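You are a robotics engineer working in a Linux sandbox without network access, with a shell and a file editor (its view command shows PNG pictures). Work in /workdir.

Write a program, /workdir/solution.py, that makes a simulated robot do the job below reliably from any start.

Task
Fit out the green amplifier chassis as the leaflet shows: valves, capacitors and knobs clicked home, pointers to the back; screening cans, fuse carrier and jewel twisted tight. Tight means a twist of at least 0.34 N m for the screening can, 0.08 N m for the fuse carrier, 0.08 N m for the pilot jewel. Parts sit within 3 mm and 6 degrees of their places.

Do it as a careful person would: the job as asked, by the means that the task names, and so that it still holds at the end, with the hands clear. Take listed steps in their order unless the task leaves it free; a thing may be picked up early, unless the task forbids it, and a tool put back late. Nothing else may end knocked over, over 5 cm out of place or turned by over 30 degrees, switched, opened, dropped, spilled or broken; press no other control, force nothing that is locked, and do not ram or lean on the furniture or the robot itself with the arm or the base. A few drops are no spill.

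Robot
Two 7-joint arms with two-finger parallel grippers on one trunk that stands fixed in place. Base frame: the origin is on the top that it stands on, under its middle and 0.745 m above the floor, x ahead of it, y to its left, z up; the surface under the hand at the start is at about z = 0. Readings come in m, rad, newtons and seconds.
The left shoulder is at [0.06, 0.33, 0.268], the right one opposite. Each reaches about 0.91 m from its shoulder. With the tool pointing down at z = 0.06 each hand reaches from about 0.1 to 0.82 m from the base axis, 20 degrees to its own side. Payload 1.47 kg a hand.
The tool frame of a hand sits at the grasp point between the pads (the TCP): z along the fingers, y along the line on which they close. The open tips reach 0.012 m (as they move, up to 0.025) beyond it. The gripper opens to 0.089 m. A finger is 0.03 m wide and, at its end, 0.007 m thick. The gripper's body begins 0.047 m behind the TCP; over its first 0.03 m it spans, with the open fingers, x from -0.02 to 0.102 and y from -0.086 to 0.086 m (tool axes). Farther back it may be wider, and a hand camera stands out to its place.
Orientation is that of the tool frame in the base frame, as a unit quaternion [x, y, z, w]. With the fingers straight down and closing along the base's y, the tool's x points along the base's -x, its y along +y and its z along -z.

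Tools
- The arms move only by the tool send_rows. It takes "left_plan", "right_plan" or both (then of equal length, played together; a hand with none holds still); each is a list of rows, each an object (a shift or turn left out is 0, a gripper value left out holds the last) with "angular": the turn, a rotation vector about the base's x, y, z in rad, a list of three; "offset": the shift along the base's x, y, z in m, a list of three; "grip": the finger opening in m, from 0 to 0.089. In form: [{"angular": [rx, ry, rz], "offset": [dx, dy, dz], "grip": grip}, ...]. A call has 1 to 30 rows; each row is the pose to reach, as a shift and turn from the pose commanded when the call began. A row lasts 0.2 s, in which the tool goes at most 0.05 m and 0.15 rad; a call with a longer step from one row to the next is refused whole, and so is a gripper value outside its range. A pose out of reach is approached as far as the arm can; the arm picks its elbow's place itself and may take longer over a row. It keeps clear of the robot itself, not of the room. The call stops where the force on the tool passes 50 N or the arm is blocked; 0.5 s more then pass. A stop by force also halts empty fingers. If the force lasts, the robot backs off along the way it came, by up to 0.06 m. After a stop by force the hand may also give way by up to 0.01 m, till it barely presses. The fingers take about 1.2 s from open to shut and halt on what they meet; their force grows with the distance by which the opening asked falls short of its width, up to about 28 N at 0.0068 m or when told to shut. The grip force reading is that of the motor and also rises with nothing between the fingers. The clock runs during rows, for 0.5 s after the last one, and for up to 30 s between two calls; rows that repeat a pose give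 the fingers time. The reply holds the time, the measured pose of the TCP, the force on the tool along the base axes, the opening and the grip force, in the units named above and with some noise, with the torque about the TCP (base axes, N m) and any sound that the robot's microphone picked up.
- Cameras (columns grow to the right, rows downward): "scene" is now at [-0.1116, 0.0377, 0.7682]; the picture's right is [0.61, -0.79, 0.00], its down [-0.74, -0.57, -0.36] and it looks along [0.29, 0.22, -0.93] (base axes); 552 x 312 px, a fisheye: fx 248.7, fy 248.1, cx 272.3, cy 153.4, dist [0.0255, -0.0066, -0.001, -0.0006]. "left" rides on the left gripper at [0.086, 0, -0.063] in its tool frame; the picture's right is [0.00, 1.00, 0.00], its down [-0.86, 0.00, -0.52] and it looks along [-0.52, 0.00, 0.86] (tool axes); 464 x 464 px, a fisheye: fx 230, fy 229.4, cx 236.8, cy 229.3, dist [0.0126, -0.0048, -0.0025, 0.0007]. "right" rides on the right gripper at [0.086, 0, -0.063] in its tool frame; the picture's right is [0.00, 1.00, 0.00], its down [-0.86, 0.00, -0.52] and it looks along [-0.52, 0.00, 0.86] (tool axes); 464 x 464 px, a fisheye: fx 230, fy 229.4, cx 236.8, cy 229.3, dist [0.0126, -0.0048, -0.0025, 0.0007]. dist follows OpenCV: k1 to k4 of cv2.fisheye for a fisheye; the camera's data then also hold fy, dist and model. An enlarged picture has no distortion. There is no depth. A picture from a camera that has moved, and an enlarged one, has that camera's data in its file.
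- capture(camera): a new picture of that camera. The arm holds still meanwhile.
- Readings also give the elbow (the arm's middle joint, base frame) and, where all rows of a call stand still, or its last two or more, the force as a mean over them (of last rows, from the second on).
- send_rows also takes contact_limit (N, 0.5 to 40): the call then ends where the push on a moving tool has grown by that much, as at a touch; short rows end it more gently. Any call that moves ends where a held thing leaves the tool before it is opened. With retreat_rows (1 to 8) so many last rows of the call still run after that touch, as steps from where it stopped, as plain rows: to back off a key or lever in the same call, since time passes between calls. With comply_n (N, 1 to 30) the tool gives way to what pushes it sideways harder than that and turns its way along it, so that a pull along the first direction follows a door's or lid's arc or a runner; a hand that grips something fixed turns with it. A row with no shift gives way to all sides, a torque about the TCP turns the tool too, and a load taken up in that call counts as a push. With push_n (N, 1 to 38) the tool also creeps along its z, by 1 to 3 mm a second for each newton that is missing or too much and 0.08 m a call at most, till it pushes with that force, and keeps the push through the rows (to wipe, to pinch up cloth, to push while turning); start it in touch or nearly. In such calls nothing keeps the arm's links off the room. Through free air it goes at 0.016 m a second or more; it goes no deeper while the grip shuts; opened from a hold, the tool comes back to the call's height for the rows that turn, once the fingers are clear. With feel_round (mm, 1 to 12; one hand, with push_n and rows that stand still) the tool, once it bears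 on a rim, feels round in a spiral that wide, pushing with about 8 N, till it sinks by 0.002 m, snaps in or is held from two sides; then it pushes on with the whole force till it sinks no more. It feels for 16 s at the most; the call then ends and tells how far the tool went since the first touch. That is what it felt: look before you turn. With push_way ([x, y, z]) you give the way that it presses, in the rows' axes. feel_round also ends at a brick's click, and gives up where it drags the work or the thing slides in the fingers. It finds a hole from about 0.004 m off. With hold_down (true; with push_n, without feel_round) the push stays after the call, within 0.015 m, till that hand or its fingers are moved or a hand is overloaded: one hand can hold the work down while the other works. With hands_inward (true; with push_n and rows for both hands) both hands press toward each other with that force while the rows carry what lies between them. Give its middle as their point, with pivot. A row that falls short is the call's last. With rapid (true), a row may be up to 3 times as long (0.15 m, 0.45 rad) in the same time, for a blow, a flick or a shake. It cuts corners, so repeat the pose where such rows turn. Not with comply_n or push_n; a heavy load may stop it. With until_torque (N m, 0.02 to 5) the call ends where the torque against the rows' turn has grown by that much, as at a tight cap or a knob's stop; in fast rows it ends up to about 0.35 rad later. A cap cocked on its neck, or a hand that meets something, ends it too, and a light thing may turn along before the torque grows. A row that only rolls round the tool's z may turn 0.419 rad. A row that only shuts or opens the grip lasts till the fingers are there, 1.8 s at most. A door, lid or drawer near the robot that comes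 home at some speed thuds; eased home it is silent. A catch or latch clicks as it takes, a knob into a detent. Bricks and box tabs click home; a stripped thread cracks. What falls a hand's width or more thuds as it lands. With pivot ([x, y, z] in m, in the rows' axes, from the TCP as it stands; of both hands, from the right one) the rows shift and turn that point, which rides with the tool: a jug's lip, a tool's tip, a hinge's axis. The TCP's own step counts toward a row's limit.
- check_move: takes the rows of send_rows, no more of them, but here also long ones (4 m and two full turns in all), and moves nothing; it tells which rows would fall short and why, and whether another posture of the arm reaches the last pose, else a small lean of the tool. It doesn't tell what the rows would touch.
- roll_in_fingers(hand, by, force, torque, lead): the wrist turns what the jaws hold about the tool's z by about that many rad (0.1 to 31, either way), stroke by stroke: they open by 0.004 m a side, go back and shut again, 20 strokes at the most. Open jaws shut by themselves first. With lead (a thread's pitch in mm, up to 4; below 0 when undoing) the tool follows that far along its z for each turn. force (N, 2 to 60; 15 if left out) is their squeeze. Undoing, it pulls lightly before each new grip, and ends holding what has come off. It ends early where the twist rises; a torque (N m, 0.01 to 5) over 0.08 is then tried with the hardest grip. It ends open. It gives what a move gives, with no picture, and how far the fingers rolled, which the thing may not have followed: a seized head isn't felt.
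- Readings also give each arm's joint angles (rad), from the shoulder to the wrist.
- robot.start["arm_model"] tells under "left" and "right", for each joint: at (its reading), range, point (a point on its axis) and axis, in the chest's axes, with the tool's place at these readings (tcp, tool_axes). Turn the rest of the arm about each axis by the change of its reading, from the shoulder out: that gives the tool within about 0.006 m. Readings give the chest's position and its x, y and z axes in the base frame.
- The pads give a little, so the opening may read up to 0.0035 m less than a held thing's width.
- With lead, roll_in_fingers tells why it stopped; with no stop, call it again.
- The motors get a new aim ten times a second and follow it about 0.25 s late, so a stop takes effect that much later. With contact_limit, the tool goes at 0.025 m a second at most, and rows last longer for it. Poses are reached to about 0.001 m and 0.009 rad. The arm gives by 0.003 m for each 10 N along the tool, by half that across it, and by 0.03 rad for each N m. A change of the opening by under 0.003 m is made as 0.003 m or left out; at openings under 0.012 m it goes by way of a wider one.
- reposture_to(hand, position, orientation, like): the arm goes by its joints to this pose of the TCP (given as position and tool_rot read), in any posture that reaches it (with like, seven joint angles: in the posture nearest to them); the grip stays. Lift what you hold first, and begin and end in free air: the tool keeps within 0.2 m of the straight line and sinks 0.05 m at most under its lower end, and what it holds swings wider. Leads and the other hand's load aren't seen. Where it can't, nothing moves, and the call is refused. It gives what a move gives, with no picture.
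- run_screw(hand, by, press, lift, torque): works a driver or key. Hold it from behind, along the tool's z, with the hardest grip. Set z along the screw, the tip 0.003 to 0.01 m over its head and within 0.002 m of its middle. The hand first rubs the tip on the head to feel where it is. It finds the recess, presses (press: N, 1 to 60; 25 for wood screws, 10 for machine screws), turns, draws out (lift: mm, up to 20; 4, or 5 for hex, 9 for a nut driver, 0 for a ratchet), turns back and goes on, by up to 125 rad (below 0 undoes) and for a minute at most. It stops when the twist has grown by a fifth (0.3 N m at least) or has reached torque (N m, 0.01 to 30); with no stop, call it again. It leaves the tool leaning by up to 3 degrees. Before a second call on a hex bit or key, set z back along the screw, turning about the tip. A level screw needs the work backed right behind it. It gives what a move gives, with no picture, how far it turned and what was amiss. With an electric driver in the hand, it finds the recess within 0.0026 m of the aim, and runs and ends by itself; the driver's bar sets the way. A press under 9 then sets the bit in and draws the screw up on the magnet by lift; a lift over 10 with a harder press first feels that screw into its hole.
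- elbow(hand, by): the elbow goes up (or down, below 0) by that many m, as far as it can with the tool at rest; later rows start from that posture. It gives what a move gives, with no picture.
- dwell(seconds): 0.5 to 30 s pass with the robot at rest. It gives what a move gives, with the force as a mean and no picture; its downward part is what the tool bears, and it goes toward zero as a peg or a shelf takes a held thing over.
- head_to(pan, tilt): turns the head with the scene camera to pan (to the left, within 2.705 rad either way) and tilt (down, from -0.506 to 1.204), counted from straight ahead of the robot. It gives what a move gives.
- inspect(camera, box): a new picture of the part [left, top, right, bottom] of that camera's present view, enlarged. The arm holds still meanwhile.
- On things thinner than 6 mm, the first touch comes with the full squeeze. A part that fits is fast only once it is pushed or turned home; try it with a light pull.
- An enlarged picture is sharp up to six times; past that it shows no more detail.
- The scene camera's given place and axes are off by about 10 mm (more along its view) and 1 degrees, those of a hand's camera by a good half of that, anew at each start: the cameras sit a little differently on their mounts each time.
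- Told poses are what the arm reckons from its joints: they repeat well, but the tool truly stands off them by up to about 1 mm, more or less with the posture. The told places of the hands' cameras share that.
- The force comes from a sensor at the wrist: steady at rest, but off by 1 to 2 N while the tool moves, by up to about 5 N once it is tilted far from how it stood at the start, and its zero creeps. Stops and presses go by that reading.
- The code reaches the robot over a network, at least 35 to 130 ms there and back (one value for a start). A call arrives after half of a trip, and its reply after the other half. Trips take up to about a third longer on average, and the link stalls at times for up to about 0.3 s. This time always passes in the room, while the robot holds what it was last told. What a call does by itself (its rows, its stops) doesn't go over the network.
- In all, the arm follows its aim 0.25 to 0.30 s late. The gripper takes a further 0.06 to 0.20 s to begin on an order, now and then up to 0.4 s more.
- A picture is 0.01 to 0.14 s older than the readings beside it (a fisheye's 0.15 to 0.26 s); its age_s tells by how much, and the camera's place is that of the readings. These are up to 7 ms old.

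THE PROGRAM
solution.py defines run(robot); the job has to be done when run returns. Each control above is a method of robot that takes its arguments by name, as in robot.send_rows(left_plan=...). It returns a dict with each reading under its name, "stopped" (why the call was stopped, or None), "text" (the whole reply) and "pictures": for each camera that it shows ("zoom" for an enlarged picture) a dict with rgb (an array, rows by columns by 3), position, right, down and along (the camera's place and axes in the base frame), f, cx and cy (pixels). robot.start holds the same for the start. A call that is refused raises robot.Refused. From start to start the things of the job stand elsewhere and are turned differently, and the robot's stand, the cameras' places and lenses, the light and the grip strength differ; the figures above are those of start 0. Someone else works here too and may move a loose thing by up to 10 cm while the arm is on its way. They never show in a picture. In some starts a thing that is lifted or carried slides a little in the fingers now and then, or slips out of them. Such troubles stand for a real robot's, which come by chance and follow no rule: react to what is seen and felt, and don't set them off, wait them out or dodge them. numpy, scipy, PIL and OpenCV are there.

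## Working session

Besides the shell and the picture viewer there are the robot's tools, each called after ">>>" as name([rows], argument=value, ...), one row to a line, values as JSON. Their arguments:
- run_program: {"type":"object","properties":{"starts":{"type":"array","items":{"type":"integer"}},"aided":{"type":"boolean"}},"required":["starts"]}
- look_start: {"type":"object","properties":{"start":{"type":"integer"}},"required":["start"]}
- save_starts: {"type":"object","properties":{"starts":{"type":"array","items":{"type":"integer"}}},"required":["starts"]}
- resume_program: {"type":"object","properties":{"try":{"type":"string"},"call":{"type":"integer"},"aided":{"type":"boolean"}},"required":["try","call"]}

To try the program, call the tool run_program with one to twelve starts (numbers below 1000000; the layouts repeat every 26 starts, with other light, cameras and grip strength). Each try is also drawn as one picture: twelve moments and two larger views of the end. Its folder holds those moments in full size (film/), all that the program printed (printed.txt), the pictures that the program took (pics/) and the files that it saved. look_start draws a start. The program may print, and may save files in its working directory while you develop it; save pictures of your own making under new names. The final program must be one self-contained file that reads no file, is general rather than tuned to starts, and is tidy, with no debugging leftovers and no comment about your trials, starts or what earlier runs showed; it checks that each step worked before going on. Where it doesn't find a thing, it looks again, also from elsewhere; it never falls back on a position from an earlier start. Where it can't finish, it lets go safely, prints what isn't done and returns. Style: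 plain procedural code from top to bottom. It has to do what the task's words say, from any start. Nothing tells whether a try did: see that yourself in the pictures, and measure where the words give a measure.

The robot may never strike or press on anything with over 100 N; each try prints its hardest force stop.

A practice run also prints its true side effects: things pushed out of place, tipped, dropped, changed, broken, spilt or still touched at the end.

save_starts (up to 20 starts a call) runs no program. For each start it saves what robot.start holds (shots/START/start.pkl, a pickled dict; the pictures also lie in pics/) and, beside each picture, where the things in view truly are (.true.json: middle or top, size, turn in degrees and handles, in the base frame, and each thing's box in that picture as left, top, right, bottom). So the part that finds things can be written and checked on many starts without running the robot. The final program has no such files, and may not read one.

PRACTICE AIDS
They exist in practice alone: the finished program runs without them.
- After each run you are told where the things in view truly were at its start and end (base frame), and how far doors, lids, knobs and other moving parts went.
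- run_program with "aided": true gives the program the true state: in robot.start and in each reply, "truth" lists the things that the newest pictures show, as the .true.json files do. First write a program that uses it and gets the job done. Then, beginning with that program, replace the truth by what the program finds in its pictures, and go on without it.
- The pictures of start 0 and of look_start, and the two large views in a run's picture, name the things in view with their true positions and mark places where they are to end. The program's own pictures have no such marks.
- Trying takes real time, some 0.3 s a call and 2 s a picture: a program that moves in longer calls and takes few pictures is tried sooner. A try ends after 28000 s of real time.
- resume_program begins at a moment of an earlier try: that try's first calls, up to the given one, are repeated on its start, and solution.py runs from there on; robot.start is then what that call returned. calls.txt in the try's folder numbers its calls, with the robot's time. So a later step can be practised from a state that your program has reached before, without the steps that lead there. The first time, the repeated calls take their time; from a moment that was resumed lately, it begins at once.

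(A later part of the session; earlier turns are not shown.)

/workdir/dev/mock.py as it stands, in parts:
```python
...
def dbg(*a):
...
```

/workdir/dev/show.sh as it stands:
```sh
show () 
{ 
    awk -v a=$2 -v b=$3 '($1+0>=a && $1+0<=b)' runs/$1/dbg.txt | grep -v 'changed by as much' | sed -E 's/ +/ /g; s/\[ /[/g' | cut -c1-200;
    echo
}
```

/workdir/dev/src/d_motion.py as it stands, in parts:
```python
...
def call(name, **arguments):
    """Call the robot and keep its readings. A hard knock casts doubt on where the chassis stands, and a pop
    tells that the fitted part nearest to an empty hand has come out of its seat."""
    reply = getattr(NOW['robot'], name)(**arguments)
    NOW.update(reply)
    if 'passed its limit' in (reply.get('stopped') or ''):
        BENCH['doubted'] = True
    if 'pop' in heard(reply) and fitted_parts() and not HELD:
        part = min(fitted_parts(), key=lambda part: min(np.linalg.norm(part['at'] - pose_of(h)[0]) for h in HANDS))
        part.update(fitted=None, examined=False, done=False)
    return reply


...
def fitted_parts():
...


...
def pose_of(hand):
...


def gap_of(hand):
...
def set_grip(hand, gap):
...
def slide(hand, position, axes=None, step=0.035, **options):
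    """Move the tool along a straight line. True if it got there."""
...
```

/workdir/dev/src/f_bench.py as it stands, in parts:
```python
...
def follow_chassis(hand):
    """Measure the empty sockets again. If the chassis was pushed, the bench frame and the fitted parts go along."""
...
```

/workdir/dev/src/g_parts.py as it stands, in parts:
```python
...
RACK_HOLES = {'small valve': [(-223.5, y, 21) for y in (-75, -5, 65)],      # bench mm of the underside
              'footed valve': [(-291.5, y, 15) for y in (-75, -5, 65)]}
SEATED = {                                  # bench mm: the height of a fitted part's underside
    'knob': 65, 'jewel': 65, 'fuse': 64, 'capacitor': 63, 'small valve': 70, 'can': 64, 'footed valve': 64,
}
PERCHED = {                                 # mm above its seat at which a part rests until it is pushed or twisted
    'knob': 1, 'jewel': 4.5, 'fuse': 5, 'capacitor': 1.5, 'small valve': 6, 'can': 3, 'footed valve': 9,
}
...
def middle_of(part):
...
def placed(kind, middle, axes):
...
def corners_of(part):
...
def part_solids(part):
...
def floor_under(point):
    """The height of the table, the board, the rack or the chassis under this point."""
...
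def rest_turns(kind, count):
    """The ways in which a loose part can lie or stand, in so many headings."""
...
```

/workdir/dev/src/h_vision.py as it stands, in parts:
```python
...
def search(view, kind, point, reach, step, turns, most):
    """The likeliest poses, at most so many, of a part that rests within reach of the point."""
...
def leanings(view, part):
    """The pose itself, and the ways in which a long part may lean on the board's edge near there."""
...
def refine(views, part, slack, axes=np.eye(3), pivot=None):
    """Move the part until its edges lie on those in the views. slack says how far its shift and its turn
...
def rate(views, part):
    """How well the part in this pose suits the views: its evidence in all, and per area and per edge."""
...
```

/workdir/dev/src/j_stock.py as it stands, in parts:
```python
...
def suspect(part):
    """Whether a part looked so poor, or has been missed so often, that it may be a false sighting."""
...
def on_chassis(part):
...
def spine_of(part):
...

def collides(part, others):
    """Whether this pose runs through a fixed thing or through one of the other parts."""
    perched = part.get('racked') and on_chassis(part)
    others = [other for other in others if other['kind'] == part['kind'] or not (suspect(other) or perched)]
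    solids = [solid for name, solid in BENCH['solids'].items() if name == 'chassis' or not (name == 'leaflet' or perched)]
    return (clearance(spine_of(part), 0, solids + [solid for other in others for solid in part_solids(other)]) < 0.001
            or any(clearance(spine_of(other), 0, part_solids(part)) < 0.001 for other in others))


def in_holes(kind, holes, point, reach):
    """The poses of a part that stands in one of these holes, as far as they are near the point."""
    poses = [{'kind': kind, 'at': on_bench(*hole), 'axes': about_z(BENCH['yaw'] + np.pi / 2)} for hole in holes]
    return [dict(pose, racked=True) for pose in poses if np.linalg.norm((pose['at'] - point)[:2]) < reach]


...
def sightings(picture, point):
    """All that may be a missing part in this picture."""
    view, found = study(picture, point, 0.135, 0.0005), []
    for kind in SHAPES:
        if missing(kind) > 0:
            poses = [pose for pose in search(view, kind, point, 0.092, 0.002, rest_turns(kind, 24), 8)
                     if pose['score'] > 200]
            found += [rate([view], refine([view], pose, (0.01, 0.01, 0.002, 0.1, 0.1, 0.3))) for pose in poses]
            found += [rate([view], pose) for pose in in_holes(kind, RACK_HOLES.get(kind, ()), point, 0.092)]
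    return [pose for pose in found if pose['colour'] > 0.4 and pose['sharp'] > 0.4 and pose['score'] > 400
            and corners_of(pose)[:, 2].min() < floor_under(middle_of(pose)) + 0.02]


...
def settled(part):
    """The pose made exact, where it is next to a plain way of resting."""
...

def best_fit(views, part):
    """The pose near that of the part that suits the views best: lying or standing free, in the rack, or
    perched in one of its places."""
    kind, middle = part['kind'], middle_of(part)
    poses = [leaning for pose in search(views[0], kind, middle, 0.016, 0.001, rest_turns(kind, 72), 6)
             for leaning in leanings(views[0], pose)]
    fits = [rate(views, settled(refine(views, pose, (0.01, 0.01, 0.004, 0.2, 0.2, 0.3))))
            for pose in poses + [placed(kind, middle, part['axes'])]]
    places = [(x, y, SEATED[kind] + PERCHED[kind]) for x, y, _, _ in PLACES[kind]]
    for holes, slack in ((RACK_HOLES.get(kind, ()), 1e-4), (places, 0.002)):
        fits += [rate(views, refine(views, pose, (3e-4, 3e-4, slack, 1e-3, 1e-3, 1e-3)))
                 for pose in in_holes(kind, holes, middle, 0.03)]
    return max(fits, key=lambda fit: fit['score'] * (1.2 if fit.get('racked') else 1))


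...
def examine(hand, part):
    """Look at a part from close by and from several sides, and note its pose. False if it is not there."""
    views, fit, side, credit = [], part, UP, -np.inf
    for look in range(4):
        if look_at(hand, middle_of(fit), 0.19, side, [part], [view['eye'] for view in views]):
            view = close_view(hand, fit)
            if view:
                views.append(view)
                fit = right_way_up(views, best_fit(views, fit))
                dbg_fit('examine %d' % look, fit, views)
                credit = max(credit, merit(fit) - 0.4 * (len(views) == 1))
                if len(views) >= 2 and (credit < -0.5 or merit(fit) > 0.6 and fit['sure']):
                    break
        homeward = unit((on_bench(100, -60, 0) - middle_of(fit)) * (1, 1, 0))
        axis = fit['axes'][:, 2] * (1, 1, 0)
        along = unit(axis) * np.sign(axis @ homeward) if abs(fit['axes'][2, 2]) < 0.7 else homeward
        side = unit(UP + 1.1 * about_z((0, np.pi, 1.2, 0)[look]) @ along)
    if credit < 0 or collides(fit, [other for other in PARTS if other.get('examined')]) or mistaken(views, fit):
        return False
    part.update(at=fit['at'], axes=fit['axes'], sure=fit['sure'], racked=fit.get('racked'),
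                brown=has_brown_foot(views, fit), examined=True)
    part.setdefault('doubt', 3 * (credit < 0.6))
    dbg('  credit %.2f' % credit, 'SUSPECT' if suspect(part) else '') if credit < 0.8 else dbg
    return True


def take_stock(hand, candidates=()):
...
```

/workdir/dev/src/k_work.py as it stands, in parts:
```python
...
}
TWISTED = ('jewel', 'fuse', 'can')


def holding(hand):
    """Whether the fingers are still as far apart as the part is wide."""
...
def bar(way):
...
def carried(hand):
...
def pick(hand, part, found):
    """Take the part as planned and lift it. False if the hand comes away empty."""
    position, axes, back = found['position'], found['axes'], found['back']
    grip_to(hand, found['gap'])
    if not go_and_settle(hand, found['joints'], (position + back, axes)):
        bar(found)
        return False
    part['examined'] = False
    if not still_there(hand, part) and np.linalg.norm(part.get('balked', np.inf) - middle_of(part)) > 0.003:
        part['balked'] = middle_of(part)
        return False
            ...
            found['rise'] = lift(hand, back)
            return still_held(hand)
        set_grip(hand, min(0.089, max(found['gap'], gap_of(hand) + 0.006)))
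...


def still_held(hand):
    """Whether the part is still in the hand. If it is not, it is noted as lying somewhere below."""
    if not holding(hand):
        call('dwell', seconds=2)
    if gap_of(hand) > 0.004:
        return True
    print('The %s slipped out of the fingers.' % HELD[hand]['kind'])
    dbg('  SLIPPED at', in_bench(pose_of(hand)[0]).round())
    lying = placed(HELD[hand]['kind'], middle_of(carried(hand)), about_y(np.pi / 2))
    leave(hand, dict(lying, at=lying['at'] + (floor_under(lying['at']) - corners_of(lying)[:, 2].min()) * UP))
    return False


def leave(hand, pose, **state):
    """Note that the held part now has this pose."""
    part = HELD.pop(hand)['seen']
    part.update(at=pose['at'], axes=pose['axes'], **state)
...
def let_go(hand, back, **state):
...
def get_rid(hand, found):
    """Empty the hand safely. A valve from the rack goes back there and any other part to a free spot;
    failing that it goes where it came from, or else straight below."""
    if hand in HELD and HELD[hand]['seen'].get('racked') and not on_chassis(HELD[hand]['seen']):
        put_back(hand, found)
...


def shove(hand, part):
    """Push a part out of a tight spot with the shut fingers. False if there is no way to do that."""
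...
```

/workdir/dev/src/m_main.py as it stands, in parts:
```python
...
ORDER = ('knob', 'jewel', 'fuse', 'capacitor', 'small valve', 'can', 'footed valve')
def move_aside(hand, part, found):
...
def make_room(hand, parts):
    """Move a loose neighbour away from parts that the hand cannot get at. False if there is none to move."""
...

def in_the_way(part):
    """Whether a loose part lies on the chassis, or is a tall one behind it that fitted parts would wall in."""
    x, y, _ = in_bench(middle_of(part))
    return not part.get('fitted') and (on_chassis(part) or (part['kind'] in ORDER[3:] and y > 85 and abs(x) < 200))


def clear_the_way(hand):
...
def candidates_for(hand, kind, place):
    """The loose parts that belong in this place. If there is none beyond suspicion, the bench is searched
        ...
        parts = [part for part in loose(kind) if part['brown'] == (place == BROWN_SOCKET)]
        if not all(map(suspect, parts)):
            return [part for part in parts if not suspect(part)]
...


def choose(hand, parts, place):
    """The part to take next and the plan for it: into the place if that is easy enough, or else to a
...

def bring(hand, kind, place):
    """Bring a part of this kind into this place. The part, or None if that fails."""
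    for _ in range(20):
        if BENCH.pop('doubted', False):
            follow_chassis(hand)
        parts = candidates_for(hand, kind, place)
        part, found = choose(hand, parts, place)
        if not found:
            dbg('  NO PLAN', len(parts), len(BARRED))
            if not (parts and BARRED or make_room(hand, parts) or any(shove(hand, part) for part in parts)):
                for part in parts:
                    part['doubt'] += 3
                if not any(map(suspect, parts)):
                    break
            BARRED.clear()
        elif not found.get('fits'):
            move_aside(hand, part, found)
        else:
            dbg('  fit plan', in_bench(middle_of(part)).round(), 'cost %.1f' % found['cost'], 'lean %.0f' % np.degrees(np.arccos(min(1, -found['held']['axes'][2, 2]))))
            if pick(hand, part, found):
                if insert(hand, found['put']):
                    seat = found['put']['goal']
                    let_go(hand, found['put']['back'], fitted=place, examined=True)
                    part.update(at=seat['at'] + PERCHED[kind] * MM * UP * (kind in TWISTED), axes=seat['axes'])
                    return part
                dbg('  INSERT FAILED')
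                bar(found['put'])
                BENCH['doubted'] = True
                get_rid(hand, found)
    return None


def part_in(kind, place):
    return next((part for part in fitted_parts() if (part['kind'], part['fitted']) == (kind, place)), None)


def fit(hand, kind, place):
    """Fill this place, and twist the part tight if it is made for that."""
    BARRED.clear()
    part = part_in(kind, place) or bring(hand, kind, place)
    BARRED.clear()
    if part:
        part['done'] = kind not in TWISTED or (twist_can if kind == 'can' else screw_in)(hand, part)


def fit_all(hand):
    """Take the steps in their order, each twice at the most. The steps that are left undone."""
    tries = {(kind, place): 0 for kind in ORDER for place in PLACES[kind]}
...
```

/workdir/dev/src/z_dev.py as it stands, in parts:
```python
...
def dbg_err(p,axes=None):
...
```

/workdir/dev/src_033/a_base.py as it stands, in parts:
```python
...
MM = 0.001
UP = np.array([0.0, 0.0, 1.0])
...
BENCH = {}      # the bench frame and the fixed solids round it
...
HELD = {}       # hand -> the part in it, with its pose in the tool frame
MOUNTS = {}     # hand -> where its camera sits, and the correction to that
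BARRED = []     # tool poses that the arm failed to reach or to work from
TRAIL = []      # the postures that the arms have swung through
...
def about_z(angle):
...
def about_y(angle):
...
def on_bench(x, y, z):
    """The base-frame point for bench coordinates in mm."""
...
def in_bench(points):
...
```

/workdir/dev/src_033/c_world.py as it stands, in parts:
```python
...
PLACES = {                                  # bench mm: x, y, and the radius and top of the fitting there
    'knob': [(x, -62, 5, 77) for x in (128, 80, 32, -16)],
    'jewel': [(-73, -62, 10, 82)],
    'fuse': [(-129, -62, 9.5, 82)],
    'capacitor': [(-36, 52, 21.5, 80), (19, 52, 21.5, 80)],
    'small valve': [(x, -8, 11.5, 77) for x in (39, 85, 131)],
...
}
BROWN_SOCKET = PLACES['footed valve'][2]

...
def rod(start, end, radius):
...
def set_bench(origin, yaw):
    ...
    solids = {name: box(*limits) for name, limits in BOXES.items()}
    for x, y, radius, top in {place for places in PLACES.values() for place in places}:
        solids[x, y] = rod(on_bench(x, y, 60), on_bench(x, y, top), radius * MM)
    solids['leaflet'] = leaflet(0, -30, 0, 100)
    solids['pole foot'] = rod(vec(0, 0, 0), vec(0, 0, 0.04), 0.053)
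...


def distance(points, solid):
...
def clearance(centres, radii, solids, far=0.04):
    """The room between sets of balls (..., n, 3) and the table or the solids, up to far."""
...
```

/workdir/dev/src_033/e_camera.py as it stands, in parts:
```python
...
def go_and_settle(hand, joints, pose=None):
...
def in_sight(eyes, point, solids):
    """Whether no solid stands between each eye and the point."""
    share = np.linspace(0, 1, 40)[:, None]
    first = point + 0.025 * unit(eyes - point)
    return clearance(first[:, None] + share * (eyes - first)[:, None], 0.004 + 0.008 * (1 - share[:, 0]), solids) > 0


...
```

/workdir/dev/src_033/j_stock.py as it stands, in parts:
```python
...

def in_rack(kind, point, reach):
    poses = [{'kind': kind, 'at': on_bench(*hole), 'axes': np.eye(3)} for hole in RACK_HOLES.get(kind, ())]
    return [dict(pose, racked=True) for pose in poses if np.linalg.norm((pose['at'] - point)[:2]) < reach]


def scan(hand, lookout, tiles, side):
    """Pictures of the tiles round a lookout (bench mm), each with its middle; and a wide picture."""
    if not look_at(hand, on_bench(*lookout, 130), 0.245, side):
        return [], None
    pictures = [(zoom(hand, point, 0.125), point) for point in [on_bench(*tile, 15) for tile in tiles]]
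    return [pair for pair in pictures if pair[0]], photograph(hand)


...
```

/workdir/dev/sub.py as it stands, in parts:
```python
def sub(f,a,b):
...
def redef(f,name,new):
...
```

```bash
cd /workdir; . dev/show.sh; show 034_start12 1850 2010 | grep -v -E 'press (6|14)|put down' | cut -c1-140 | head -50
```

```text
1850 2578.6 DROP TEST jewel
1855 2583.8 DROPPED 
1855 2583.8 INSERT FAILED
1871 2594.6 CHASSIS 4 20 (array([0.52, -0.55, -0.05]), np.float64(0.06067903242056233))
1874 2597.6 examine 0 jewel [-73. -62. 83.] sc 2041 col 0.96 sh 1.00 
1877 2601.5 examine 1 jewel [-73. -62. 81.] sc 3384 col 0.49 sh 0.95 
1880 2606.6 examine 2 jewel [-73. -62. 82.] sc 5186 col 0.56 sh 0.95 
1880 2606.6 rest plan jewel [-73. -62. 82.] cost 0.7 -> [-180. -230. 12.] [0. -0. 1.]
1884 2613.0 before jewel [-73. -62. 82.] sc 1982 col 0.45 sh 0.97 shift [0.2 0.1 0.1]
1886 2618.0 gripped 22.7 of 22.6 [0.8, -0.2, -0.2] off [-0.32 0.14 -0.06]
1896 2630.9 examine 0 jewel [-181. -230. 17.] sc 2760 col 2.80 sh 1.00 
1899 2638.3 examine 1 jewel [-181. -229. 12.] sc 4704 col 2.06 sh 0.95 
1899 2638.3 fit plan [-181. -229. 12.] cost 0.5 lean 0
1903 2644.6 before jewel [-181. -230. 12.] sc 2249 col 1.52 sh 0.90 shift [-0.3 0.4 0.1]
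1905 2649.9 gripped 21.1 of 22.6 [-0.2, 0.4, -0.2] off [-0.88 0.11 0.35]
1911 2657.5 in hand jewel WAS was 0.90 slid 0.95 [2.7 0.4 -3.3] r0 swung 0.95 [1.3 0.3 -0.3] r6 
1921 2677.1 gripped for the twist 22.7 of 22.8 [-0.9, 3.1, 0.2] [-0.48 -0. 0.44 2.45 -0. 0.69 0.23]
1922 2706.3 roll [-72.5 -64.4 98.3] an, tilt: [0.497, 1.002] | fingers rolled: 7.994 | strokes: 4
1923 2744.0 roll [-72.5 -62.8 97.2] an, tilt: [0.497, 1.002] | fingers rolled: 7.994 | strokes: 4
1924 2768.2 STOP roll_in_fingers the twist at the wrist rose to the torque asked for
1924 2768.2 roll [-71.8 -63.6 96.9] an, tilt: [0.497, 1.002] | fingers rolled: 2.67 | strokes: 4 | stopped: the twist at the wrist rose to t
1925 2769.6 STEP fuse (-129, -62) ref 33 cpu 452
1925 2769.6 fit plan [240. -161. 24.] cost 1.8 lean 60
1929 2774.9 before fuse [240. -161. 24.] sc 2641 col 2.71 sh 0.98 err [0.3 0.3 -0.5] tilt 90/90 shift [0.5 -0.4 -0. ]
1931 2780.5 gripped 22.7 of 23.0 [-0.1, 0.7, -0.5] off [-0.29 -0.18 0.5 ]
1936 2788.4 DROP TEST fuse
1941 2794.3 DROPPED err [1.8 -0.7 -4.4] tilt 0/0
1941 2794.3 INSERT FAILED
1957 2805.9 CHASSIS 4 21 (array([-1.24, 0.74, 0. ]), np.float64(0.3472977115712071))
1960 2809.1 examine 0 fuse [-129. -62. 84.] sc 1658 col 1.25 sh 1.00 err [-0.3 0.1 0.3] tilt 0/0
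1963 2813.9 examine 1 fuse [-129. -62. 83.] sc 3439 col 1.43 sh 0.99 err [-0.2 -0.1 -0.7] tilt 0/0
1963 2813.9 rest plan fuse [-129. -62. 83.] cost 3.5 -> [-180. -250. 13.] [-0.7 0.7 -0. ]
1968 2821.9 before fuse [-129. -62. 83.] sc 1664 col 1.36 sh 0.99 err [0. -0.1 -0.7] tilt 0/0 shift [0.2 -0.1 0. ]
1970 2827.1 gripped 22.7 of 23.0 [0.3, 0.6, -0.1] off [-0.12 0.09 -0.65]
1982 2844.7 examine 0 fuse [-177. -251. 15.] sc 2748 col 2.95 sh 0.95 err [0. -0.7 2.9] tilt 93/90
1985 2849.0 examine 1 fuse [-178. -251. 12.] sc 5705 col 2.94 sh 0.98 err [0.4 -0.7 -0.5] tilt 90/90
1985 2849.0 fit plan [-178. -251. 12.] cost 1.2 lean 45
1989 2855.8 before fuse [-177. -251. 12.] sc 2668 col 2.96 sh 0.97 err [-0.5 -0.9 -0.5] tilt 90/90 shift [-0.9 -0.1 0. ]
1991 2860.8 gripped 22.4 of 23.0 [-0.3, 0.7, -0.3] off [0.38 -0.42 -0.13]
1997 2869.6 in hand fuse SLID was 0.76 slid 0.99 [-1.1 0.2 -0.5] r-0 swung 0.99 [-1.8 0.2 -0.1] r-2 err [-0.4 0.3 -0.1] tilt 0/0
2007 2885.2 gripped for the twist 22.7 of 23.4 [0.6, -0.8, -0.5] [-0.36 0.09 0.24 2.29 -0.03 0.77 0.17]
2008 2914.2 roll [-128.2 -62. 113.3] an, tilt: [0.497, 1.002] | fingers rolled: 7.994 | strokes: 4
2009 2947.4 STOP roll_in_fingers the twist at the wrist rose to the torque asked for
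2009 2947.4 roll [-128.3 -62.1 111.6] an, tilt: [0.497, 1.002] | fingers rolled: 4.259 | strokes: 4 | stopped: the twist at the wrist rose t
2010 2948.7 STEP capacitor (-36, 52) ref 34 cpu 459
2010 2948.7 fit plan [-366. -41. 47.] cost -0.8 lean 0
```

```bash
cd /workdir; python3 - <<'E'
exec(open('/workdir/dev/sub.py').read())
sub('a_base.py',"BARRED = []  ","DROPPED = set() # the kinds of which a part has slipped or come loose, and so may lie among the fittings\nBARRED = []  ")
sub('d_motion.py',"        part.update(fitted=None, examined=False, done=False)\n","        part.update(fitted=None, examined=False, done=False)\n        DROPPED.add(part['kind'])\n")
sub('c_world.py',"""    for x, y, radius, top in {place for places in PLACES.values() for place in places}:
        solids[x, y] = rod(on_bench(x, y, 60), on_bench(x, y, top), radius * MM)
""","""    for x, y, radius, top in FITTINGS:
        solids[x, y, radius, top] = rod(on_bench(x, y, 60), on_bench(x, y, top), radius * MM)
""")
sub('c_world.py',"BROWN_SOCKET =","FITTINGS = {place for places in PLACES.values() for place in places}\nBROWN_SOCKET =")
sub('e_camera.py','''    """Whether no solid stands between each eye and the point."""
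    share = np.linspace(0, 1, 40)[:, None]
''','''    """Whether no solid stands between each eye and the point, other than one that holds the point."""
    share, solids = np.linspace(0, 1, 40)[:, None], [solid for solid in solids if distance(point, solid) > 0]
''')
redef('j_stock.py','collides','''
def perch_of(part):
    """The place into which a dropped part has fallen upright, or None."""
    places = [place for place in PLACES[part['kind']] if np.linalg.norm(in_bench(part['at'])[:2] - place[:2]) < 4]
    return places[0] if places and part['kind'] in DROPPED and part['axes'][2, 2] > 0.98 else None


def collides(part, others):
    """Whether this pose runs through a fixed thing or through one of the other parts."""
    others = [other for other in others if other['kind'] == part['kind'] or not (suspect(other) or perch_of(part))]
    solids = [solid for name, solid in BENCH['solids'].items()
              if name != 'leaflet' and not (name in FITTINGS and part['kind'] in DROPPED)]
    return (clearance(spine_of(part), 0, solids + [solid for other in others for solid in part_solids(other)]) < 0.001
            or any(clearance(spine_of(other), 0, part_solids(part)) < 0.001 for other in others))
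''')
redef('j_stock.py','in_holes','''
def in_rack(kind, point, reach):
    poses = [{'kind': kind, 'at': on_bench(*hole), 'axes': np.eye(3)} for hole in RACK_HOLES.get(kind, ())]
    return [dict(pose, racked=True) for pose in poses if np.linalg.norm((pose['at'] - point)[:2]) < reach]


def perches(kind, point, reach):
    """The poses near the point of a dropped part that has fallen into one of its places."""
    poses = [{'kind': kind, 'at': on_bench(x, y, SEATED[kind] + PERCHED[kind]), 'axes': about_z(BENCH['yaw'] + np.pi / 2)}
             for x, y, _, _ in PLACES[kind] if kind in DROPPED]
    return [pose for pose in poses if np.linalg.norm((pose['at'] - point)[:2]) < reach]
''')
sub('j_stock.py',"in_holes(kind, RACK_HOLES.get(kind, ()), point, 0.092)","in_rack(kind, point, 0.092) + perches(kind, point, 0.092)")
sub('j_stock.py',"""            and corners_of(pose)[:, 2].min() < floor_under(middle_of(pose)) + 0.02]""","""            and corners_of(pose)[:, 2].min() < floor_under(middle_of(pose)) + 0.02 and in_bench(middle_of(pose))[1] > -395]""")
redef('j_stock.py','best_fit','''
def best_fit(views, part):
    """The pose near that of the part that suits the views best."""
    kind, middle = part['kind'], middle_of(part)
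    poses = [leaning for pose in search(views[0], kind, middle, 0.016, 0.001, rest_turns(kind, 72), 6)
             for leaning in leanings(views[0], pose)]
    fits = [rate(views, settled(refine(views, pose, (0.01, 0.01, 0.004, 0.2, 0.2, 0.3))))
            for pose in poses + [placed(kind, middle, part['axes'])] + perches(kind, middle, 0.03)]
    fits += [rate(views, refine(views, pose, (3e-4, 3e-4, 1e-4, 1e-3, 1e-3, 1e-3))) for pose in in_rack(kind, middle, 0.03)]
    return max(fits, key=lambda fit: fit['score'] * (1.2 if fit.get('racked') else 1))
''')
sub('j_stock.py',"""    part.setdefault('doubt', 3 * (credit < 0.6))
""","""    part.setdefault('doubt', 3 * (credit < 0.6))
    if part['kind'] in TWISTED and perch_of(part) and credit > 0.3:
        dbg('  ADOPTED')
        part.update(perches(part['kind'], part['at'], 0.01)[0], fitted=perch_of(part))
""")
sub('k_work.py',"TWISTED = ('jewel', 'fuse', 'can')\n","")
sub('g_parts.py',"SEATED = {  ","TWISTED = ('jewel', 'fuse', 'can')\nSEATED = {  ")
sub('k_work.py',""" and not on_chassis(HELD[hand]['seen']):""",":")
redef('k_work.py','still_held','''
def still_held(hand):
    """Whether the part is still in the hand. If it is not, it is noted as being straight below."""
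    if not holding(hand):
        call('dwell', seconds=2)
    if gap_of(hand) > 0.004:
        return True
    kind, middle = HELD[hand]['kind'], middle_of(carried(hand))
    print('The %s slipped out of the fingers.' % kind)
    dbg('  SLIPPED at', in_bench(pose_of(hand)[0]).round())
    DROPPED.add(kind)
    lying = placed(kind, middle, about_y(np.pi / 2))
    lying['at'] += (floor_under(middle) - corners_of(lying)[:, 2].min()) * UP
    leave(hand, (perches(kind, middle, 0.008) + [lying])[0])
    return False
''')
# main
sub('m_main.py','''def in_the_way(part):''','''def part_in(kind, place):
    return next((part for part in fitted_parts() if (part['kind'], part['fitted']) == (kind, place)), None)


def in_the_way(part):''')
s=open('dev/src/m_main.py').read(); t='''def part_in(kind, place):
    return next((part for part in fitted_parts() if (part['kind'], part['fitted']) == (kind, place)), None)


'''
k=s.rindex(t); s=s[:k]+s[k+len(t):]; open('dev/src/m_main.py','w').write(s)
sub('m_main.py',"""    x, y, _ = in_bench(middle_of(part))
    return not part.get('fitted') and (on_chassis(part) or (part['kind'] in ORDER[3:] and y > 85 and abs(x) < 200))
""","""    x, y, _ = in_bench(middle_of(part))
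    behind = part['kind'] in ORDER[3:] and y > 85 and abs(x) < 200
    return not part.get('fitted') and (behind or floor_under(middle_of(part)) > 0.05)
""")
redef('j_stock.py','on_chassis','')
sub('m_main.py',"        if not all(map(suspect, parts)):","        if part_in(kind, place) or not all(map(suspect, parts)):")
redef('m_main.py','bring','''
def bring(hand, kind, place):
    """Bring a part of this kind into this place, if that can be done."""
    failures = 0
    for _ in range(20):
        if BENCH.pop('doubted', False):
            follow_chassis(hand)
        parts = candidates_for(hand, kind, place)
        if part_in(kind, place) or failures >= 4:
            return
        part, found = choose(hand, parts, place)
        if not found:
            dbg('  NO PLAN', len(parts), len(BARRED))
            if not (parts and BARRED or make_room(hand, parts) or any(shove(hand, part) for part in parts)):
                for part in parts:
                    part['doubt'] += 3
                if not any(map(suspect, parts)):
                    return
            BARRED.clear()
        elif not found.get('fits'):
            move_aside(hand, part, found)
        else:
            dbg('  fit plan', in_bench(middle_of(part)).round(), 'cost %.1f' % found['cost'], 'lean %.0f' % np.degrees(np.arccos(min(1, -found['held']['axes'][2, 2]))))
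            if pick(hand, part, found):
                if insert(hand, found['put']):
                    seat = found['put']['goal']
                    let_go(hand, found['put']['back'], fitted=place, examined=True)
                    part.update(at=seat['at'] + PERCHED[kind] * MM * UP * (kind in TWISTED), axes=seat['axes'])
                    return
                dbg('  INSERT FAILED')
                failures += 1
                bar(found['put'])
                BENCH['doubted'] = True
                get_rid(hand, found)
''')
redef('m_main.py','fit','''
def fit(hand, kind, place):
    """Fill this place, and twist the part tight if it is made for that."""
    BARRED.clear()
    if not part_in(kind, place):
        bring(hand, kind, place)
    BARRED.clear()
    part = part_in(kind, place)
    if part:
        part['done'] = kind not in TWISTED or (twist_can if kind == 'can' else screw_in)(hand, part)
''')
E
grep -n "solids\[" dev/src/*.py | cut -c1-140; grep -n "obstacles(hand, \[" dev/src/*.py | cut -c1-160
cat > dev/x50.py <<'E'


# drop each kind of part once from just over its place
_insert=insert; DROPTEST=set()
_call2=call
def call(name,**a):
    if DEV['n']>1900: raise TimeoutError
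    return _call2(name,**a)
def insert(hand,put):
    kind=put['goal']['kind']
    if kind in DROPTEST or kind=='footed valve': return _insert(hand,put)
    DROPTEST.add(kind)
    if not go_and_settle(hand, put['joints'], (put['position'] + put['back'], put['axes'])): return False
    if not still_held(hand): return False
    dbg('  DROP TEST',kind)
    set_grip(hand,HELD[hand]['width']+0.005); call('dwell',seconds=1.5)
    P=pose_of(hand); slide(hand,P[0]+0.06*UP); set_grip(hand,0); 
    call('capture',camera=hand); dbg('  DROPPED',dbg_err(put['goal']))
    return still_held(hand)
E
dev/build.sh dev/x50.py; export OMP_NUM_THREADS=1; python3 dev/mock.py 0,0 | cut -c1-200
```

```text
dev/src/c_world.py:52:        solids[x, y, radius, top] = rod(on_bench(x, y, 60), on_bench(x, y, top), radius * MM)
dev/src/c_world.py:53:    solids['leaflet'] = leaflet(0, -30, 0, 100)
dev/src/c_world.py:54:    solids['pole foot'] = rod(vec(0, 0, 0), vec(0, 0, 0.04), 0.053)
dev/src/c_world.py:55:    solids['pole neck'] = rod(vec(0, 0, 0), vec(0, 0, 0.12), 0.042)
dev/src/c_world.py:56:    solids['bracket'] = (vec(-0.022, 0.003, 0.115), np.eye(3), vec(0.116, 0.037, 0.022))
dev/src/c_world.py:57:    solids['pole'] = rod(vec(0.01, 0.005, 0.1), vec(-0.03, 0.005, 0.7), 0.035)
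dev/src/c_world.py:58:    solids['head'] = rod(vec(-0.06, 0, 0.66), vec(-0.06, 0, 0.9), 0.12)
dev/src/c_world.py:60:        solids[hand, 'foot'] = rod(top * (1, 1, 0), top * (1, 1, 0.06), 0.064)
dev/src/c_world.py:61:        solids[hand, 'column'] = rod(top * (1, 1, 0), top, 0.056)
dev/src/c_world.py:62:        solids[hand, 'shoulder'] = rod(top - 0.075 * UP, top + 0.07 * UP, 0.103)
dev/src/c_world.py:87:            room[near] = np.minimum(room[near], distance(flat[near], solids[k]) - radius[near])
dev/src/i_plan.py:151:    solids = obstacles(hand, [part, 'board'])
dev/src/i_plan.py:192:    solids, puts, plans = obstacles(hand, [part]), {}, []
dev/src/i_plan.py:262:    at, solids, balls = part['at'], obstacles(hand, [part]), part_balls(part)
dev/src/l_twist.py:10:    balls, solids, ways = hand_balls(width + 0.008), obstacles(hand, [part]), []
0 0 None 16s 96 |knrF7|knF7|knrF0|knrF0|je|fuF60|carF52|carF0|smF0|smF0|smF0|caF0|caF52|car~F53|foF52|foF52|foF52~
```

>>> run_program(starts=[12,19,60,65], aided=true)

```text
start 12: the program ran to its end; ended at 2023 s after 1406 calls; force stops 0; side effects: none; picture: runs/035_start12/film.png
truly, at the start (base frame, m): brown-footed valve middle [0.791, 0.3, 0.016], turned 112.0 degrees; black-footed valve middle [0.537, 0.579, 0.024], turned 93.0 degrees; black-footed valve middle [0.448, 0.418, 0.028], turned 115.0 degrees; small glass valve middle [0.66, 0.361, 0.049], turned -135.0 degrees; screening can middle [0.38, 0.017, 0.026], turned 174.0 degrees; small glass valve middle [0.61, 0.411, 0.049], turned -135.0 degrees; screening can middle [0.145, 0.009, 0.027], turned -131.0 degrees; small glass valve middle [0.561, 0.46, 0.049], turned -135.0 degrees; screening can middle [0.085, 0.169,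 0.015], turned 117.0 degrees; tall can capacitor middle [0.742, 0.446, 0.029], turned -139.0 degrees; tall can capacitor middle [0.683, 0.54, 0.047], turned -135.0 degrees; pointer knob middle [0.296, 0.124, 0.023], turned 35.0 degrees; pointer knob middle [0.338, 0.094, 0.023], turned 113.0 degrees; pointer knob middle [0.256, 0.089, 0.023], turned -107.0 degrees; pointer knob middle [0.269, 0.328, 0.011], turned -85.0 degrees; fuse carrier middle [0.173, 0.192, 0.024], turned 148.0 degrees
truly, at the end (base frame, m): brown-footed valve middle [0.54, 0.344, 0.109], turned -142.0 degrees; black-footed valve middle [0.463, 0.267, 0.109], turned 39.0 degrees; black-footed valve middle [0.501, 0.307, 0.11], turned 103.0 degrees; small glass valve middle [0.358, 0.163, 0.098], turned -75.0 degrees; screening can middle [0.391, 0.195, 0.099], turned -137.0 degrees; screening can middle [0.358, 0.163, 0.099], turned 70.0 degrees; screening can middle [0.423, 0.228, 0.102], turned -76.0 degrees; tall can capacitor middle [0.479, 0.199, 0.098], turned -81.0 degrees; tall can capacitor middle [0.519, 0.238, 0.098], turned -138.0 degrees; pointer knob middle [0.392, 0.269, 0.076], turned -136.0 degrees; pointer knob middle [0.324, 0.201, 0.076], turned -135.0 degrees; pointer knob middle [0.358, 0.235, 0.076], turned -135.0 degrees; pointer knob middle [0.426, 0.303, 0.076], turned -136.0 degrees; fuse carrier middle [0.504, 0.385, 0.081], turned -174.0 degrees; pilot jewel middle [0.464, 0.345, 0.078], turned -107.0 degrees
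The knob slipped out of the fingers.
The jewel slipped out of the fingers.
The fuse slipped out of the fingers.
The capacitor slipped out of the fingers.
The small valve slipped out of the fingers.
The can slipped out of the fingers.
Not done: a screening can

start 19: the program ran to its end; ended at 1564 s after 1085 calls; force stops 0; side effects: none; picture: runs/035_start19/film.png
truly, at the start (base frame, m): brown-footed valve middle [0.736, 0.335, 0.016], turned -42.0 degrees; black-footed valve middle [0.658, 0.459, 0.06], turned -135.0 degrees; black-footed valve middle [0.457, 0.521, 0.022], turned 88.0 degrees; small glass valve middle [0.66, 0.361, 0.049], turned -135.0 degrees; screening can middle [0.425, -0.058, 0.015], turned 128.0 degrees; small glass valve middle [0.61, 0.411, 0.049], turned -135.0 degrees; screening can middle [0.185, -0.148, 0.015], turned 82.0 degrees; small glass valve middle [0.561, 0.46, 0.049], turned -135.0 degrees; screening can middle [0.273, 0.125, 0.027], turned -52.0 degrees; tall can capacitor middle [0.734, 0.464, 0.03], turned -131.0 degrees; tall can capacitor middle [0.894, 0.398, 0.018], turned 141.0 degrees; pointer knob middle [0.271, 0.062, 0.023], turned -20.0 degrees; pointer knob middle [0.175, 0.014, 0.023], turned 23.0 degrees; pointer knob middle [0.267, -0.073, 0.023], turned -155.0 degrees; pointer knob middle [0.242, 0.247, 0.023], turned -15.0 degrees; fuse carrier middle [0.164, 0.245, 0.012], turned 157.0 degrees
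truly, at the end (base frame, m): brown-footed valve middle [0.54, 0.345, 0.109], turned 174.0 degrees; black-footed valve middle [0.462, 0.267, 0.109], turned -135.0 degrees; black-footed valve middle [0.501, 0.305, 0.109], turned 66.0 degrees; screening can middle [0.425, -0.058, 0.015], turned 128.0 degrees; small glass valve middle [0.432, 0.266, 0.073], turned 28.0 degrees; screening can middle [0.39, 0.195, 0.099], turned 55.0 degrees; small glass valve middle [0.39, 0.195, 0.098], turned -105.0 degrees; screening can middle [0.423, 0.228, 0.099], turned -42.0 degrees; tall can capacitor middle [0.479, 0.199, 0.098], turned -7.0 degrees; tall can capacitor middle [0.518, 0.238, 0.098], turned -118.0 degrees; pointer knob middle [0.392, 0.269, 0.076], turned -135.0 degrees; pointer knob middle [0.358, 0.235, 0.076], turned -135.0 degrees; pointer knob middle [0.324, 0.201, 0.076], turned -135.0 degrees; pointer knob middle [0.426, 0.303, 0.076], turned -135.0 degrees; fuse carrier middle [0.504, 0.385, 0.081], turned 135.0 degrees; pilot jewel middle [0.464, 0.345, 0.078], turned -15.0 degrees
The knob slipped out of the fingers.
The jewel slipped out of the fingers.
The fuse slipped out of the fingers.
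The capacitor slipped out of the fingers.
The small valve slipped out of the fingers.
The can slipped out of the fingers.
Not done: a small valve, a screening can

start 60: the program ran to its end; ended at 2276 s after 1507 calls; force stops 0; side effects: none; picture: runs/035_start60/film.png
truly, at the start (base frame, m): brown-footed valve middle [0.741, 0.455, 0.028], turned 50.0 degrees; black-footed valve middle [0.5, 0.552, 0.022], turned 84.0 degrees; black-footed valve middle [0.372, 0.481, 0.016], turned -17.0 degrees; small glass valve middle [0.66, 0.361, 0.049], turned -135.0 degrees; screening can middle [0.424, -0.008, 0.015], turned -27.0 degrees; small glass valve middle [0.61, 0.411, 0.049], turned -135.0 degrees; screening can middle [0.296, 0.097, 0.047], turned -135.0 degrees; small glass valve middle [0.561, 0.46, 0.049], turned -135.0 degrees; screening can middle [0.153, 0.233, 0.015], turned 139.0 degrees; tall can capacitor middle [0.676, 0.516, 0.03], turned -129.0 degrees; tall can capacitor middle [0.872, 0.594, 0.018], turned 67.0 degrees; pointer knob middle [0.327, 0.049, 0.023], turned 40.0 degrees; pointer knob middle [0.322, -0.004, 0.023], turned -131.0 degrees; pointer knob middle [0.181, 0.026, 0.023], turned -39.0 degrees; pointer knob middle [0.124, 0.177, 0.011], turned 108.0 degrees; fuse carrier middle [0.105, 0.09, 0.024], turned 73.0 degrees
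truly, at the end (base frame, m): brown-footed valve middle [0.54, 0.344, 0.109], turned 97.0 degrees; black-footed valve middle [0.501, 0.305, 0.109], turned 90.0 degrees; black-footed valve middle [0.463, 0.267, 0.109], turned -162.0 degrees; screening can middle [0.39, 0.195, 0.099], turned 72.0 degrees; screening can middle [0.423, 0.228, 0.102], turned -27.0 degrees; screening can middle [0.358, 0.163, 0.099], turned 133.0 degrees; tall can capacitor middle [0.479, 0.198, 0.098], turned -94.0 degrees; tall can capacitor middle [0.519, 0.238, 0.098], turned 23.0 degrees; pointer knob middle [0.358, 0.235, 0.076], turned -135.0 degrees; pointer knob middle [0.324, 0.201, 0.076], turned -135.0 degrees; pointer knob middle [0.426, 0.303, 0.076], turned -135.0 degrees; pointer knob middle [0.392, 0.269, 0.076], turned -135.0 degrees; fuse carrier middle [0.504, 0.384, 0.081], turned 120.0 degrees; pilot jewel middle [0.464, 0.345, 0.078], turned -164.0 degrees
The knob slipped out of the fingers.
The jewel slipped out of the fingers.
The fuse slipped out of the fingers.
The capacitor slipped out of the fingers.
The small valve slipped out of the fingers.
The can slipped out of the fingers.
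Not done: a screening can

start 65: the program ran to its end; ended at 2086 s after 1377 calls; force stops 0; side effects: none; picture: runs/035_start65/film.png
truly, at the start (base frame, m): brown-footed valve middle [0.782, 0.446, 0.028], turned 101.0 degrees; black-footed valve middle [0.402, 0.556, 0.016], turned 80.0 degrees; black-footed valve middle [0.495, 0.478, 0.028], turned 163.0 degrees; small glass valve middle [0.66, 0.361, 0.049], turned -135.0 degrees; screening can middle [0.359, 0.03, 0.027], turned -78.0 degrees; small glass valve middle [0.61, 0.411, 0.049], turned -135.0 degrees; screening can middle [0.281, 0.017, 0.027], turned -170.0 degrees; small glass valve middle [0.561, 0.46, 0.049], turned -135.0 degrees; screening can middle [0.094, 0.172, 0.015], turned -40.0 degrees; tall can capacitor middle [0.713, 0.341, 0.029], turned 141.0 degrees; tall can capacitor middle [0.72, 0.537, 0.029], turned -173.0 degrees; pointer knob middle [0.183, -0.04, 0.023], turned 103.0 degrees; pointer knob middle [0.376, -0.047, 0.009], turned -36.0 degrees; pointer knob middle [0.277, -0.054, 0.023], turned -106.0 degrees; pointer knob middle [0.212, 0.287, 0.011], turned 26.0 degrees; fuse carrier middle [0.11, 0.125, 0.024], turned -112.0 degrees
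truly, at the end (base frame, m): brown-footed valve middle [0.54, 0.345, 0.109], turned 132.0 degrees; black-footed valve middle [0.462, 0.268, 0.11], turned 95.0 degrees; black-footed valve middle [0.501, 0.305, 0.109], turned 101.0 degrees; small glass valve middle [0.358, 0.163, 0.098], turned -75.0 degrees; screening can middle [0.358, 0.163, 0.099], turned 149.0 degrees; screening can middle [0.391, 0.195, 0.099], turned 148.0 degrees; screening can middle [0.423, 0.228, 0.102], turned -93.0 degrees; tall can capacitor middle [0.479, 0.199, 0.098], turned 173.0 degrees; tall can capacitor middle [0.519, 0.238, 0.098], turned -153.0 degrees; pointer knob middle [0.324, 0.201, 0.076], turned -135.0 degrees; pointer knob middle [0.426, 0.303, 0.076], turned -135.0 degrees; pointer knob middle [0.358, 0.235, 0.076], turned -135.0 degrees; pointer knob middle [0.392, 0.269, 0.076], turned -135.0 degrees; fuse carrier middle [0.504, 0.385, 0.081], turned 134.0 degrees; pilot jewel middle [0.464, 0.345, 0.078], turned 98.0 degrees
The knob slipped out of the fingers.
The jewel slipped out of the fingers.
The fuse slipped out of the fingers.
The capacitor slipped out of the fingers.
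The small valve slipped out of the fingers.
The can slipped out of the fingers.
Not done: a screening can
```

```bash
cd /workdir; . dev/show.sh; for s in 12 60 65; do n=$(grep 'DROP TEST can' runs/035_start$s/dbg.txt | awk '{print $1}'); show 035_start$s $n $((n+60)) | cut -c1-150 | head -14; done;  n=$(grep 'DROP TEST small' runs/035_start19/dbg.txt | awk '{print $1}'); show 035_start19 $n $((n+50)) | cut -c1-150 | head -14
```

```text
 731 1138.4 DROP TEST can
 736 1144.4 DROPPED err [0. -0.3 -3.2] tilt 0/0
 737 1147.0 SLIPPED at [22. -10. 257.]
 737 1147.0 INSERT FAILED
 749 1157.9 CHASSIS 4 12 (array([-0.05, -0.13, -0.02]), np.float64(-0.0018701050875525374))
 752 1161.2 examine 0 can [39. -8. 103.] sc 2191 col 0.86 sh 1.00 err [-0. -0.6 1.3] tilt 0/0 vote 4.0
 756 1167.0 examine 1 can [41. -10. 103.] sc 5334 col 0.69 sh 0.91 err [-2.4 -0.6 0.7] tilt 4/0 vote 5.1
 756 1167.0 not there: can [39. -8. 102.]
 767 1178.0 examine 0 can [39. -8. 103.] sc 2228 col 0.89 sh 1.00 err [0.4 -0.3 1.3] tilt 0/0 vote 3.4
 771 1184.1 examine 1 can [41. -9. 103.] sc 5333 col 0.70 sh 0.90 err [-2.3 -0.7 0.9] tilt 4/0 vote 4.2
 771 1184.1 not there: can [39. -8. 101.]
 771 1184.1 rest plan can [219. 110. 27.] cost 2.3 -> [300. 70. 27.] [0.7 0.7 0. ]
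 776 1193.2 before can [218. 110. 27.] sc 7128 col 2.17 sh 0.96 err [-0.3 0.3 0.6] tilt 90/89 shift [0.2 0.1 -0. ]
 778 1198.2 gripped 28.0 of 29.2 [0.5, 0.2, -0.3] off [-0.24 0.17 -0.02]
 802 1311.4 DROP TEST can
 807 1317.4 DROPPED err [-0.6 -0.4 -3.2] tilt 0/0
 808 1320.2 SLIPPED at [39. -8. 256.]
 808 1320.2 INSERT FAILED
 820 1331.1 CHASSIS 4 12 (array([0.08, -0.43, 0.23]), np.float64(-0.06661930330307056))
 823 1334.6 examine 0 can [39. -8. 103.] sc 2219 col 0.89 sh 1.00 err [-0.2 -0.4 1.4] tilt 0/0 vote 3.2
 827 1340.9 examine 1 can [41. -9. 102.] sc 5659 col 0.79 sh 0.91 err [-2.6 -0.6 0.4] tilt 4/0 vote 4.5
 827 1340.9 not there: can [39. -8. 102.]
 838 1352.2 examine 0 can [39. -8. 104.] sc 2245 col 0.91 sh 1.00 err [-0.4 -0.4 1.7] tilt 0/0 vote 3.3
 842 1358.4 examine 1 can [41. -9. 103.] sc 5687 col 0.79 sh 0.92 err [-2.7 -0.5 0.6] tilt 4/0 vote 4.6
 842 1358.4 not there: can [39. -8. 102.]
 846 1364.7 examine 0 can [89. -10. 97.] sc 194 col 0.16 sh 0.46 err [-37.8 -34.6 -5.2] tilt 180/0 vote 0.2
 849 1369.0 examine 1 can [87. -9. 96.] sc 893 col -0.11 sh 0.61 err [-35.4 -33.8 -5.5] tilt 7/0 vote 0.7
 849 1369.0 not there: can [85. -7. 98.]
 770 1264.2 DROP TEST can
 775 1269.9 DROPPED err [0.4 0. -3.3] tilt 0/0
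 776 1272.6 SLIPPED at [57. -8. 258.]
 776 1272.6 INSERT FAILED
 788 1284.5 CHASSIS 4 12 (array([0.25, -0.28, -0.01]), np.float64(-0.03100744016964392))
 791 1287.7 examine 0 can [39. -8. 104.] sc 2205 col 0.87 sh 1.00 err [0.3 -0.1 1.7] tilt 0/0 vote 3.9
 794 1291.3 examine 1 can [42. -9. 104.] sc 5495 col 0.87 sh 0.90 err [-2.4 -1. 1.5] tilt 5/0 vote 5.0
 794 1291.3 not there: can [39. -8. 102.]
 804 1300.1 examine 0 can [39. -8. 104.] sc 2160 col 0.82 sh 1.00 err [0.2 0.1 1.8] tilt 0/0 vote 3.9
 807 1303.7 examine 1 can [42. -9. 103.] sc 5389 col 0.85 sh 0.90 err [-2.2 -1.1 1.3] tilt 5/0 vote 4.9
 807 1303.7 not there: can [39. -8. 102.]
 810 1307.5 examine 0 can [134. -9. 99.] sc 396 col 0.23 sh 0.52 err [-67.7 -66.2 -2.6] tilt 1/0 vote 0.4
 813 1311.2 examine 1 can [132. -10. 97.] sc -1535 col -0.60 sh 0.48 err [-66.9 -64.6 -5.2] tilt 0/0 vote 0.8
 813 1311.2 not there: can [125. -10. 97.]
 609 971.1 DROP TEST small valve
 614 977.2 DROPPED err [-9. -38.4 25. ] tilt 0/90
 615 979.9 SLIPPED at [39. -8. 213.]
 615 979.9 INSERT FAILED
 631 991.4 CHASSIS 4 23 (array([0.22, 0.11, 0.09]), np.float64(-0.030032224177340826))
 634 994.5 examine 0 small valve [24. -10. 72.] sc 1453 col 0.89 sh 0.76 err [-0.3 -26.5 -0.6] tilt 90/90
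 637 998.2 examine 1 small valve [9. -24. 72.] sc 3794 col 1.35 sh 0.72 err [1. -6.1 -0.6] tilt 90/90
 640 1001.3 examine 2 small valve [5. -29. 72.] sc 8630 col 1.88 sh 0.87 err [0.1 0.4 -0.6] tilt 90/90
 643 1005.4 examine 3 small valve [5. -29. 72.] sc 12114 col 1.88 sh 0.87 err [0.2 0.4 -0.7] tilt 90/90
 643 1005.4 credit 0.39 
 643 1005.4 fit plan [-224. 65. 49.] cost -0.6 lean 0
 647 1028.2 before small valve [-224. 65. 49.] sc 1932 col 1.25 sh 0.93 err [0.8 0.8 0.1] tilt 0/0 shift [0.3 0.4 0. ]
 649 1033.4 gripped 20.4 of 20.8 [0.6, 0.1, -0.2] off [0.31 0.22 -0.14]
 655 1040.1 in hand small valve WAS was 0.93 slid 0.94 [-0.2 0.1 -0.1] r0 swung 0.94 [0.4 -0. -0.3] r1 err [-0. -0. 0.1] tilt 0/0
```

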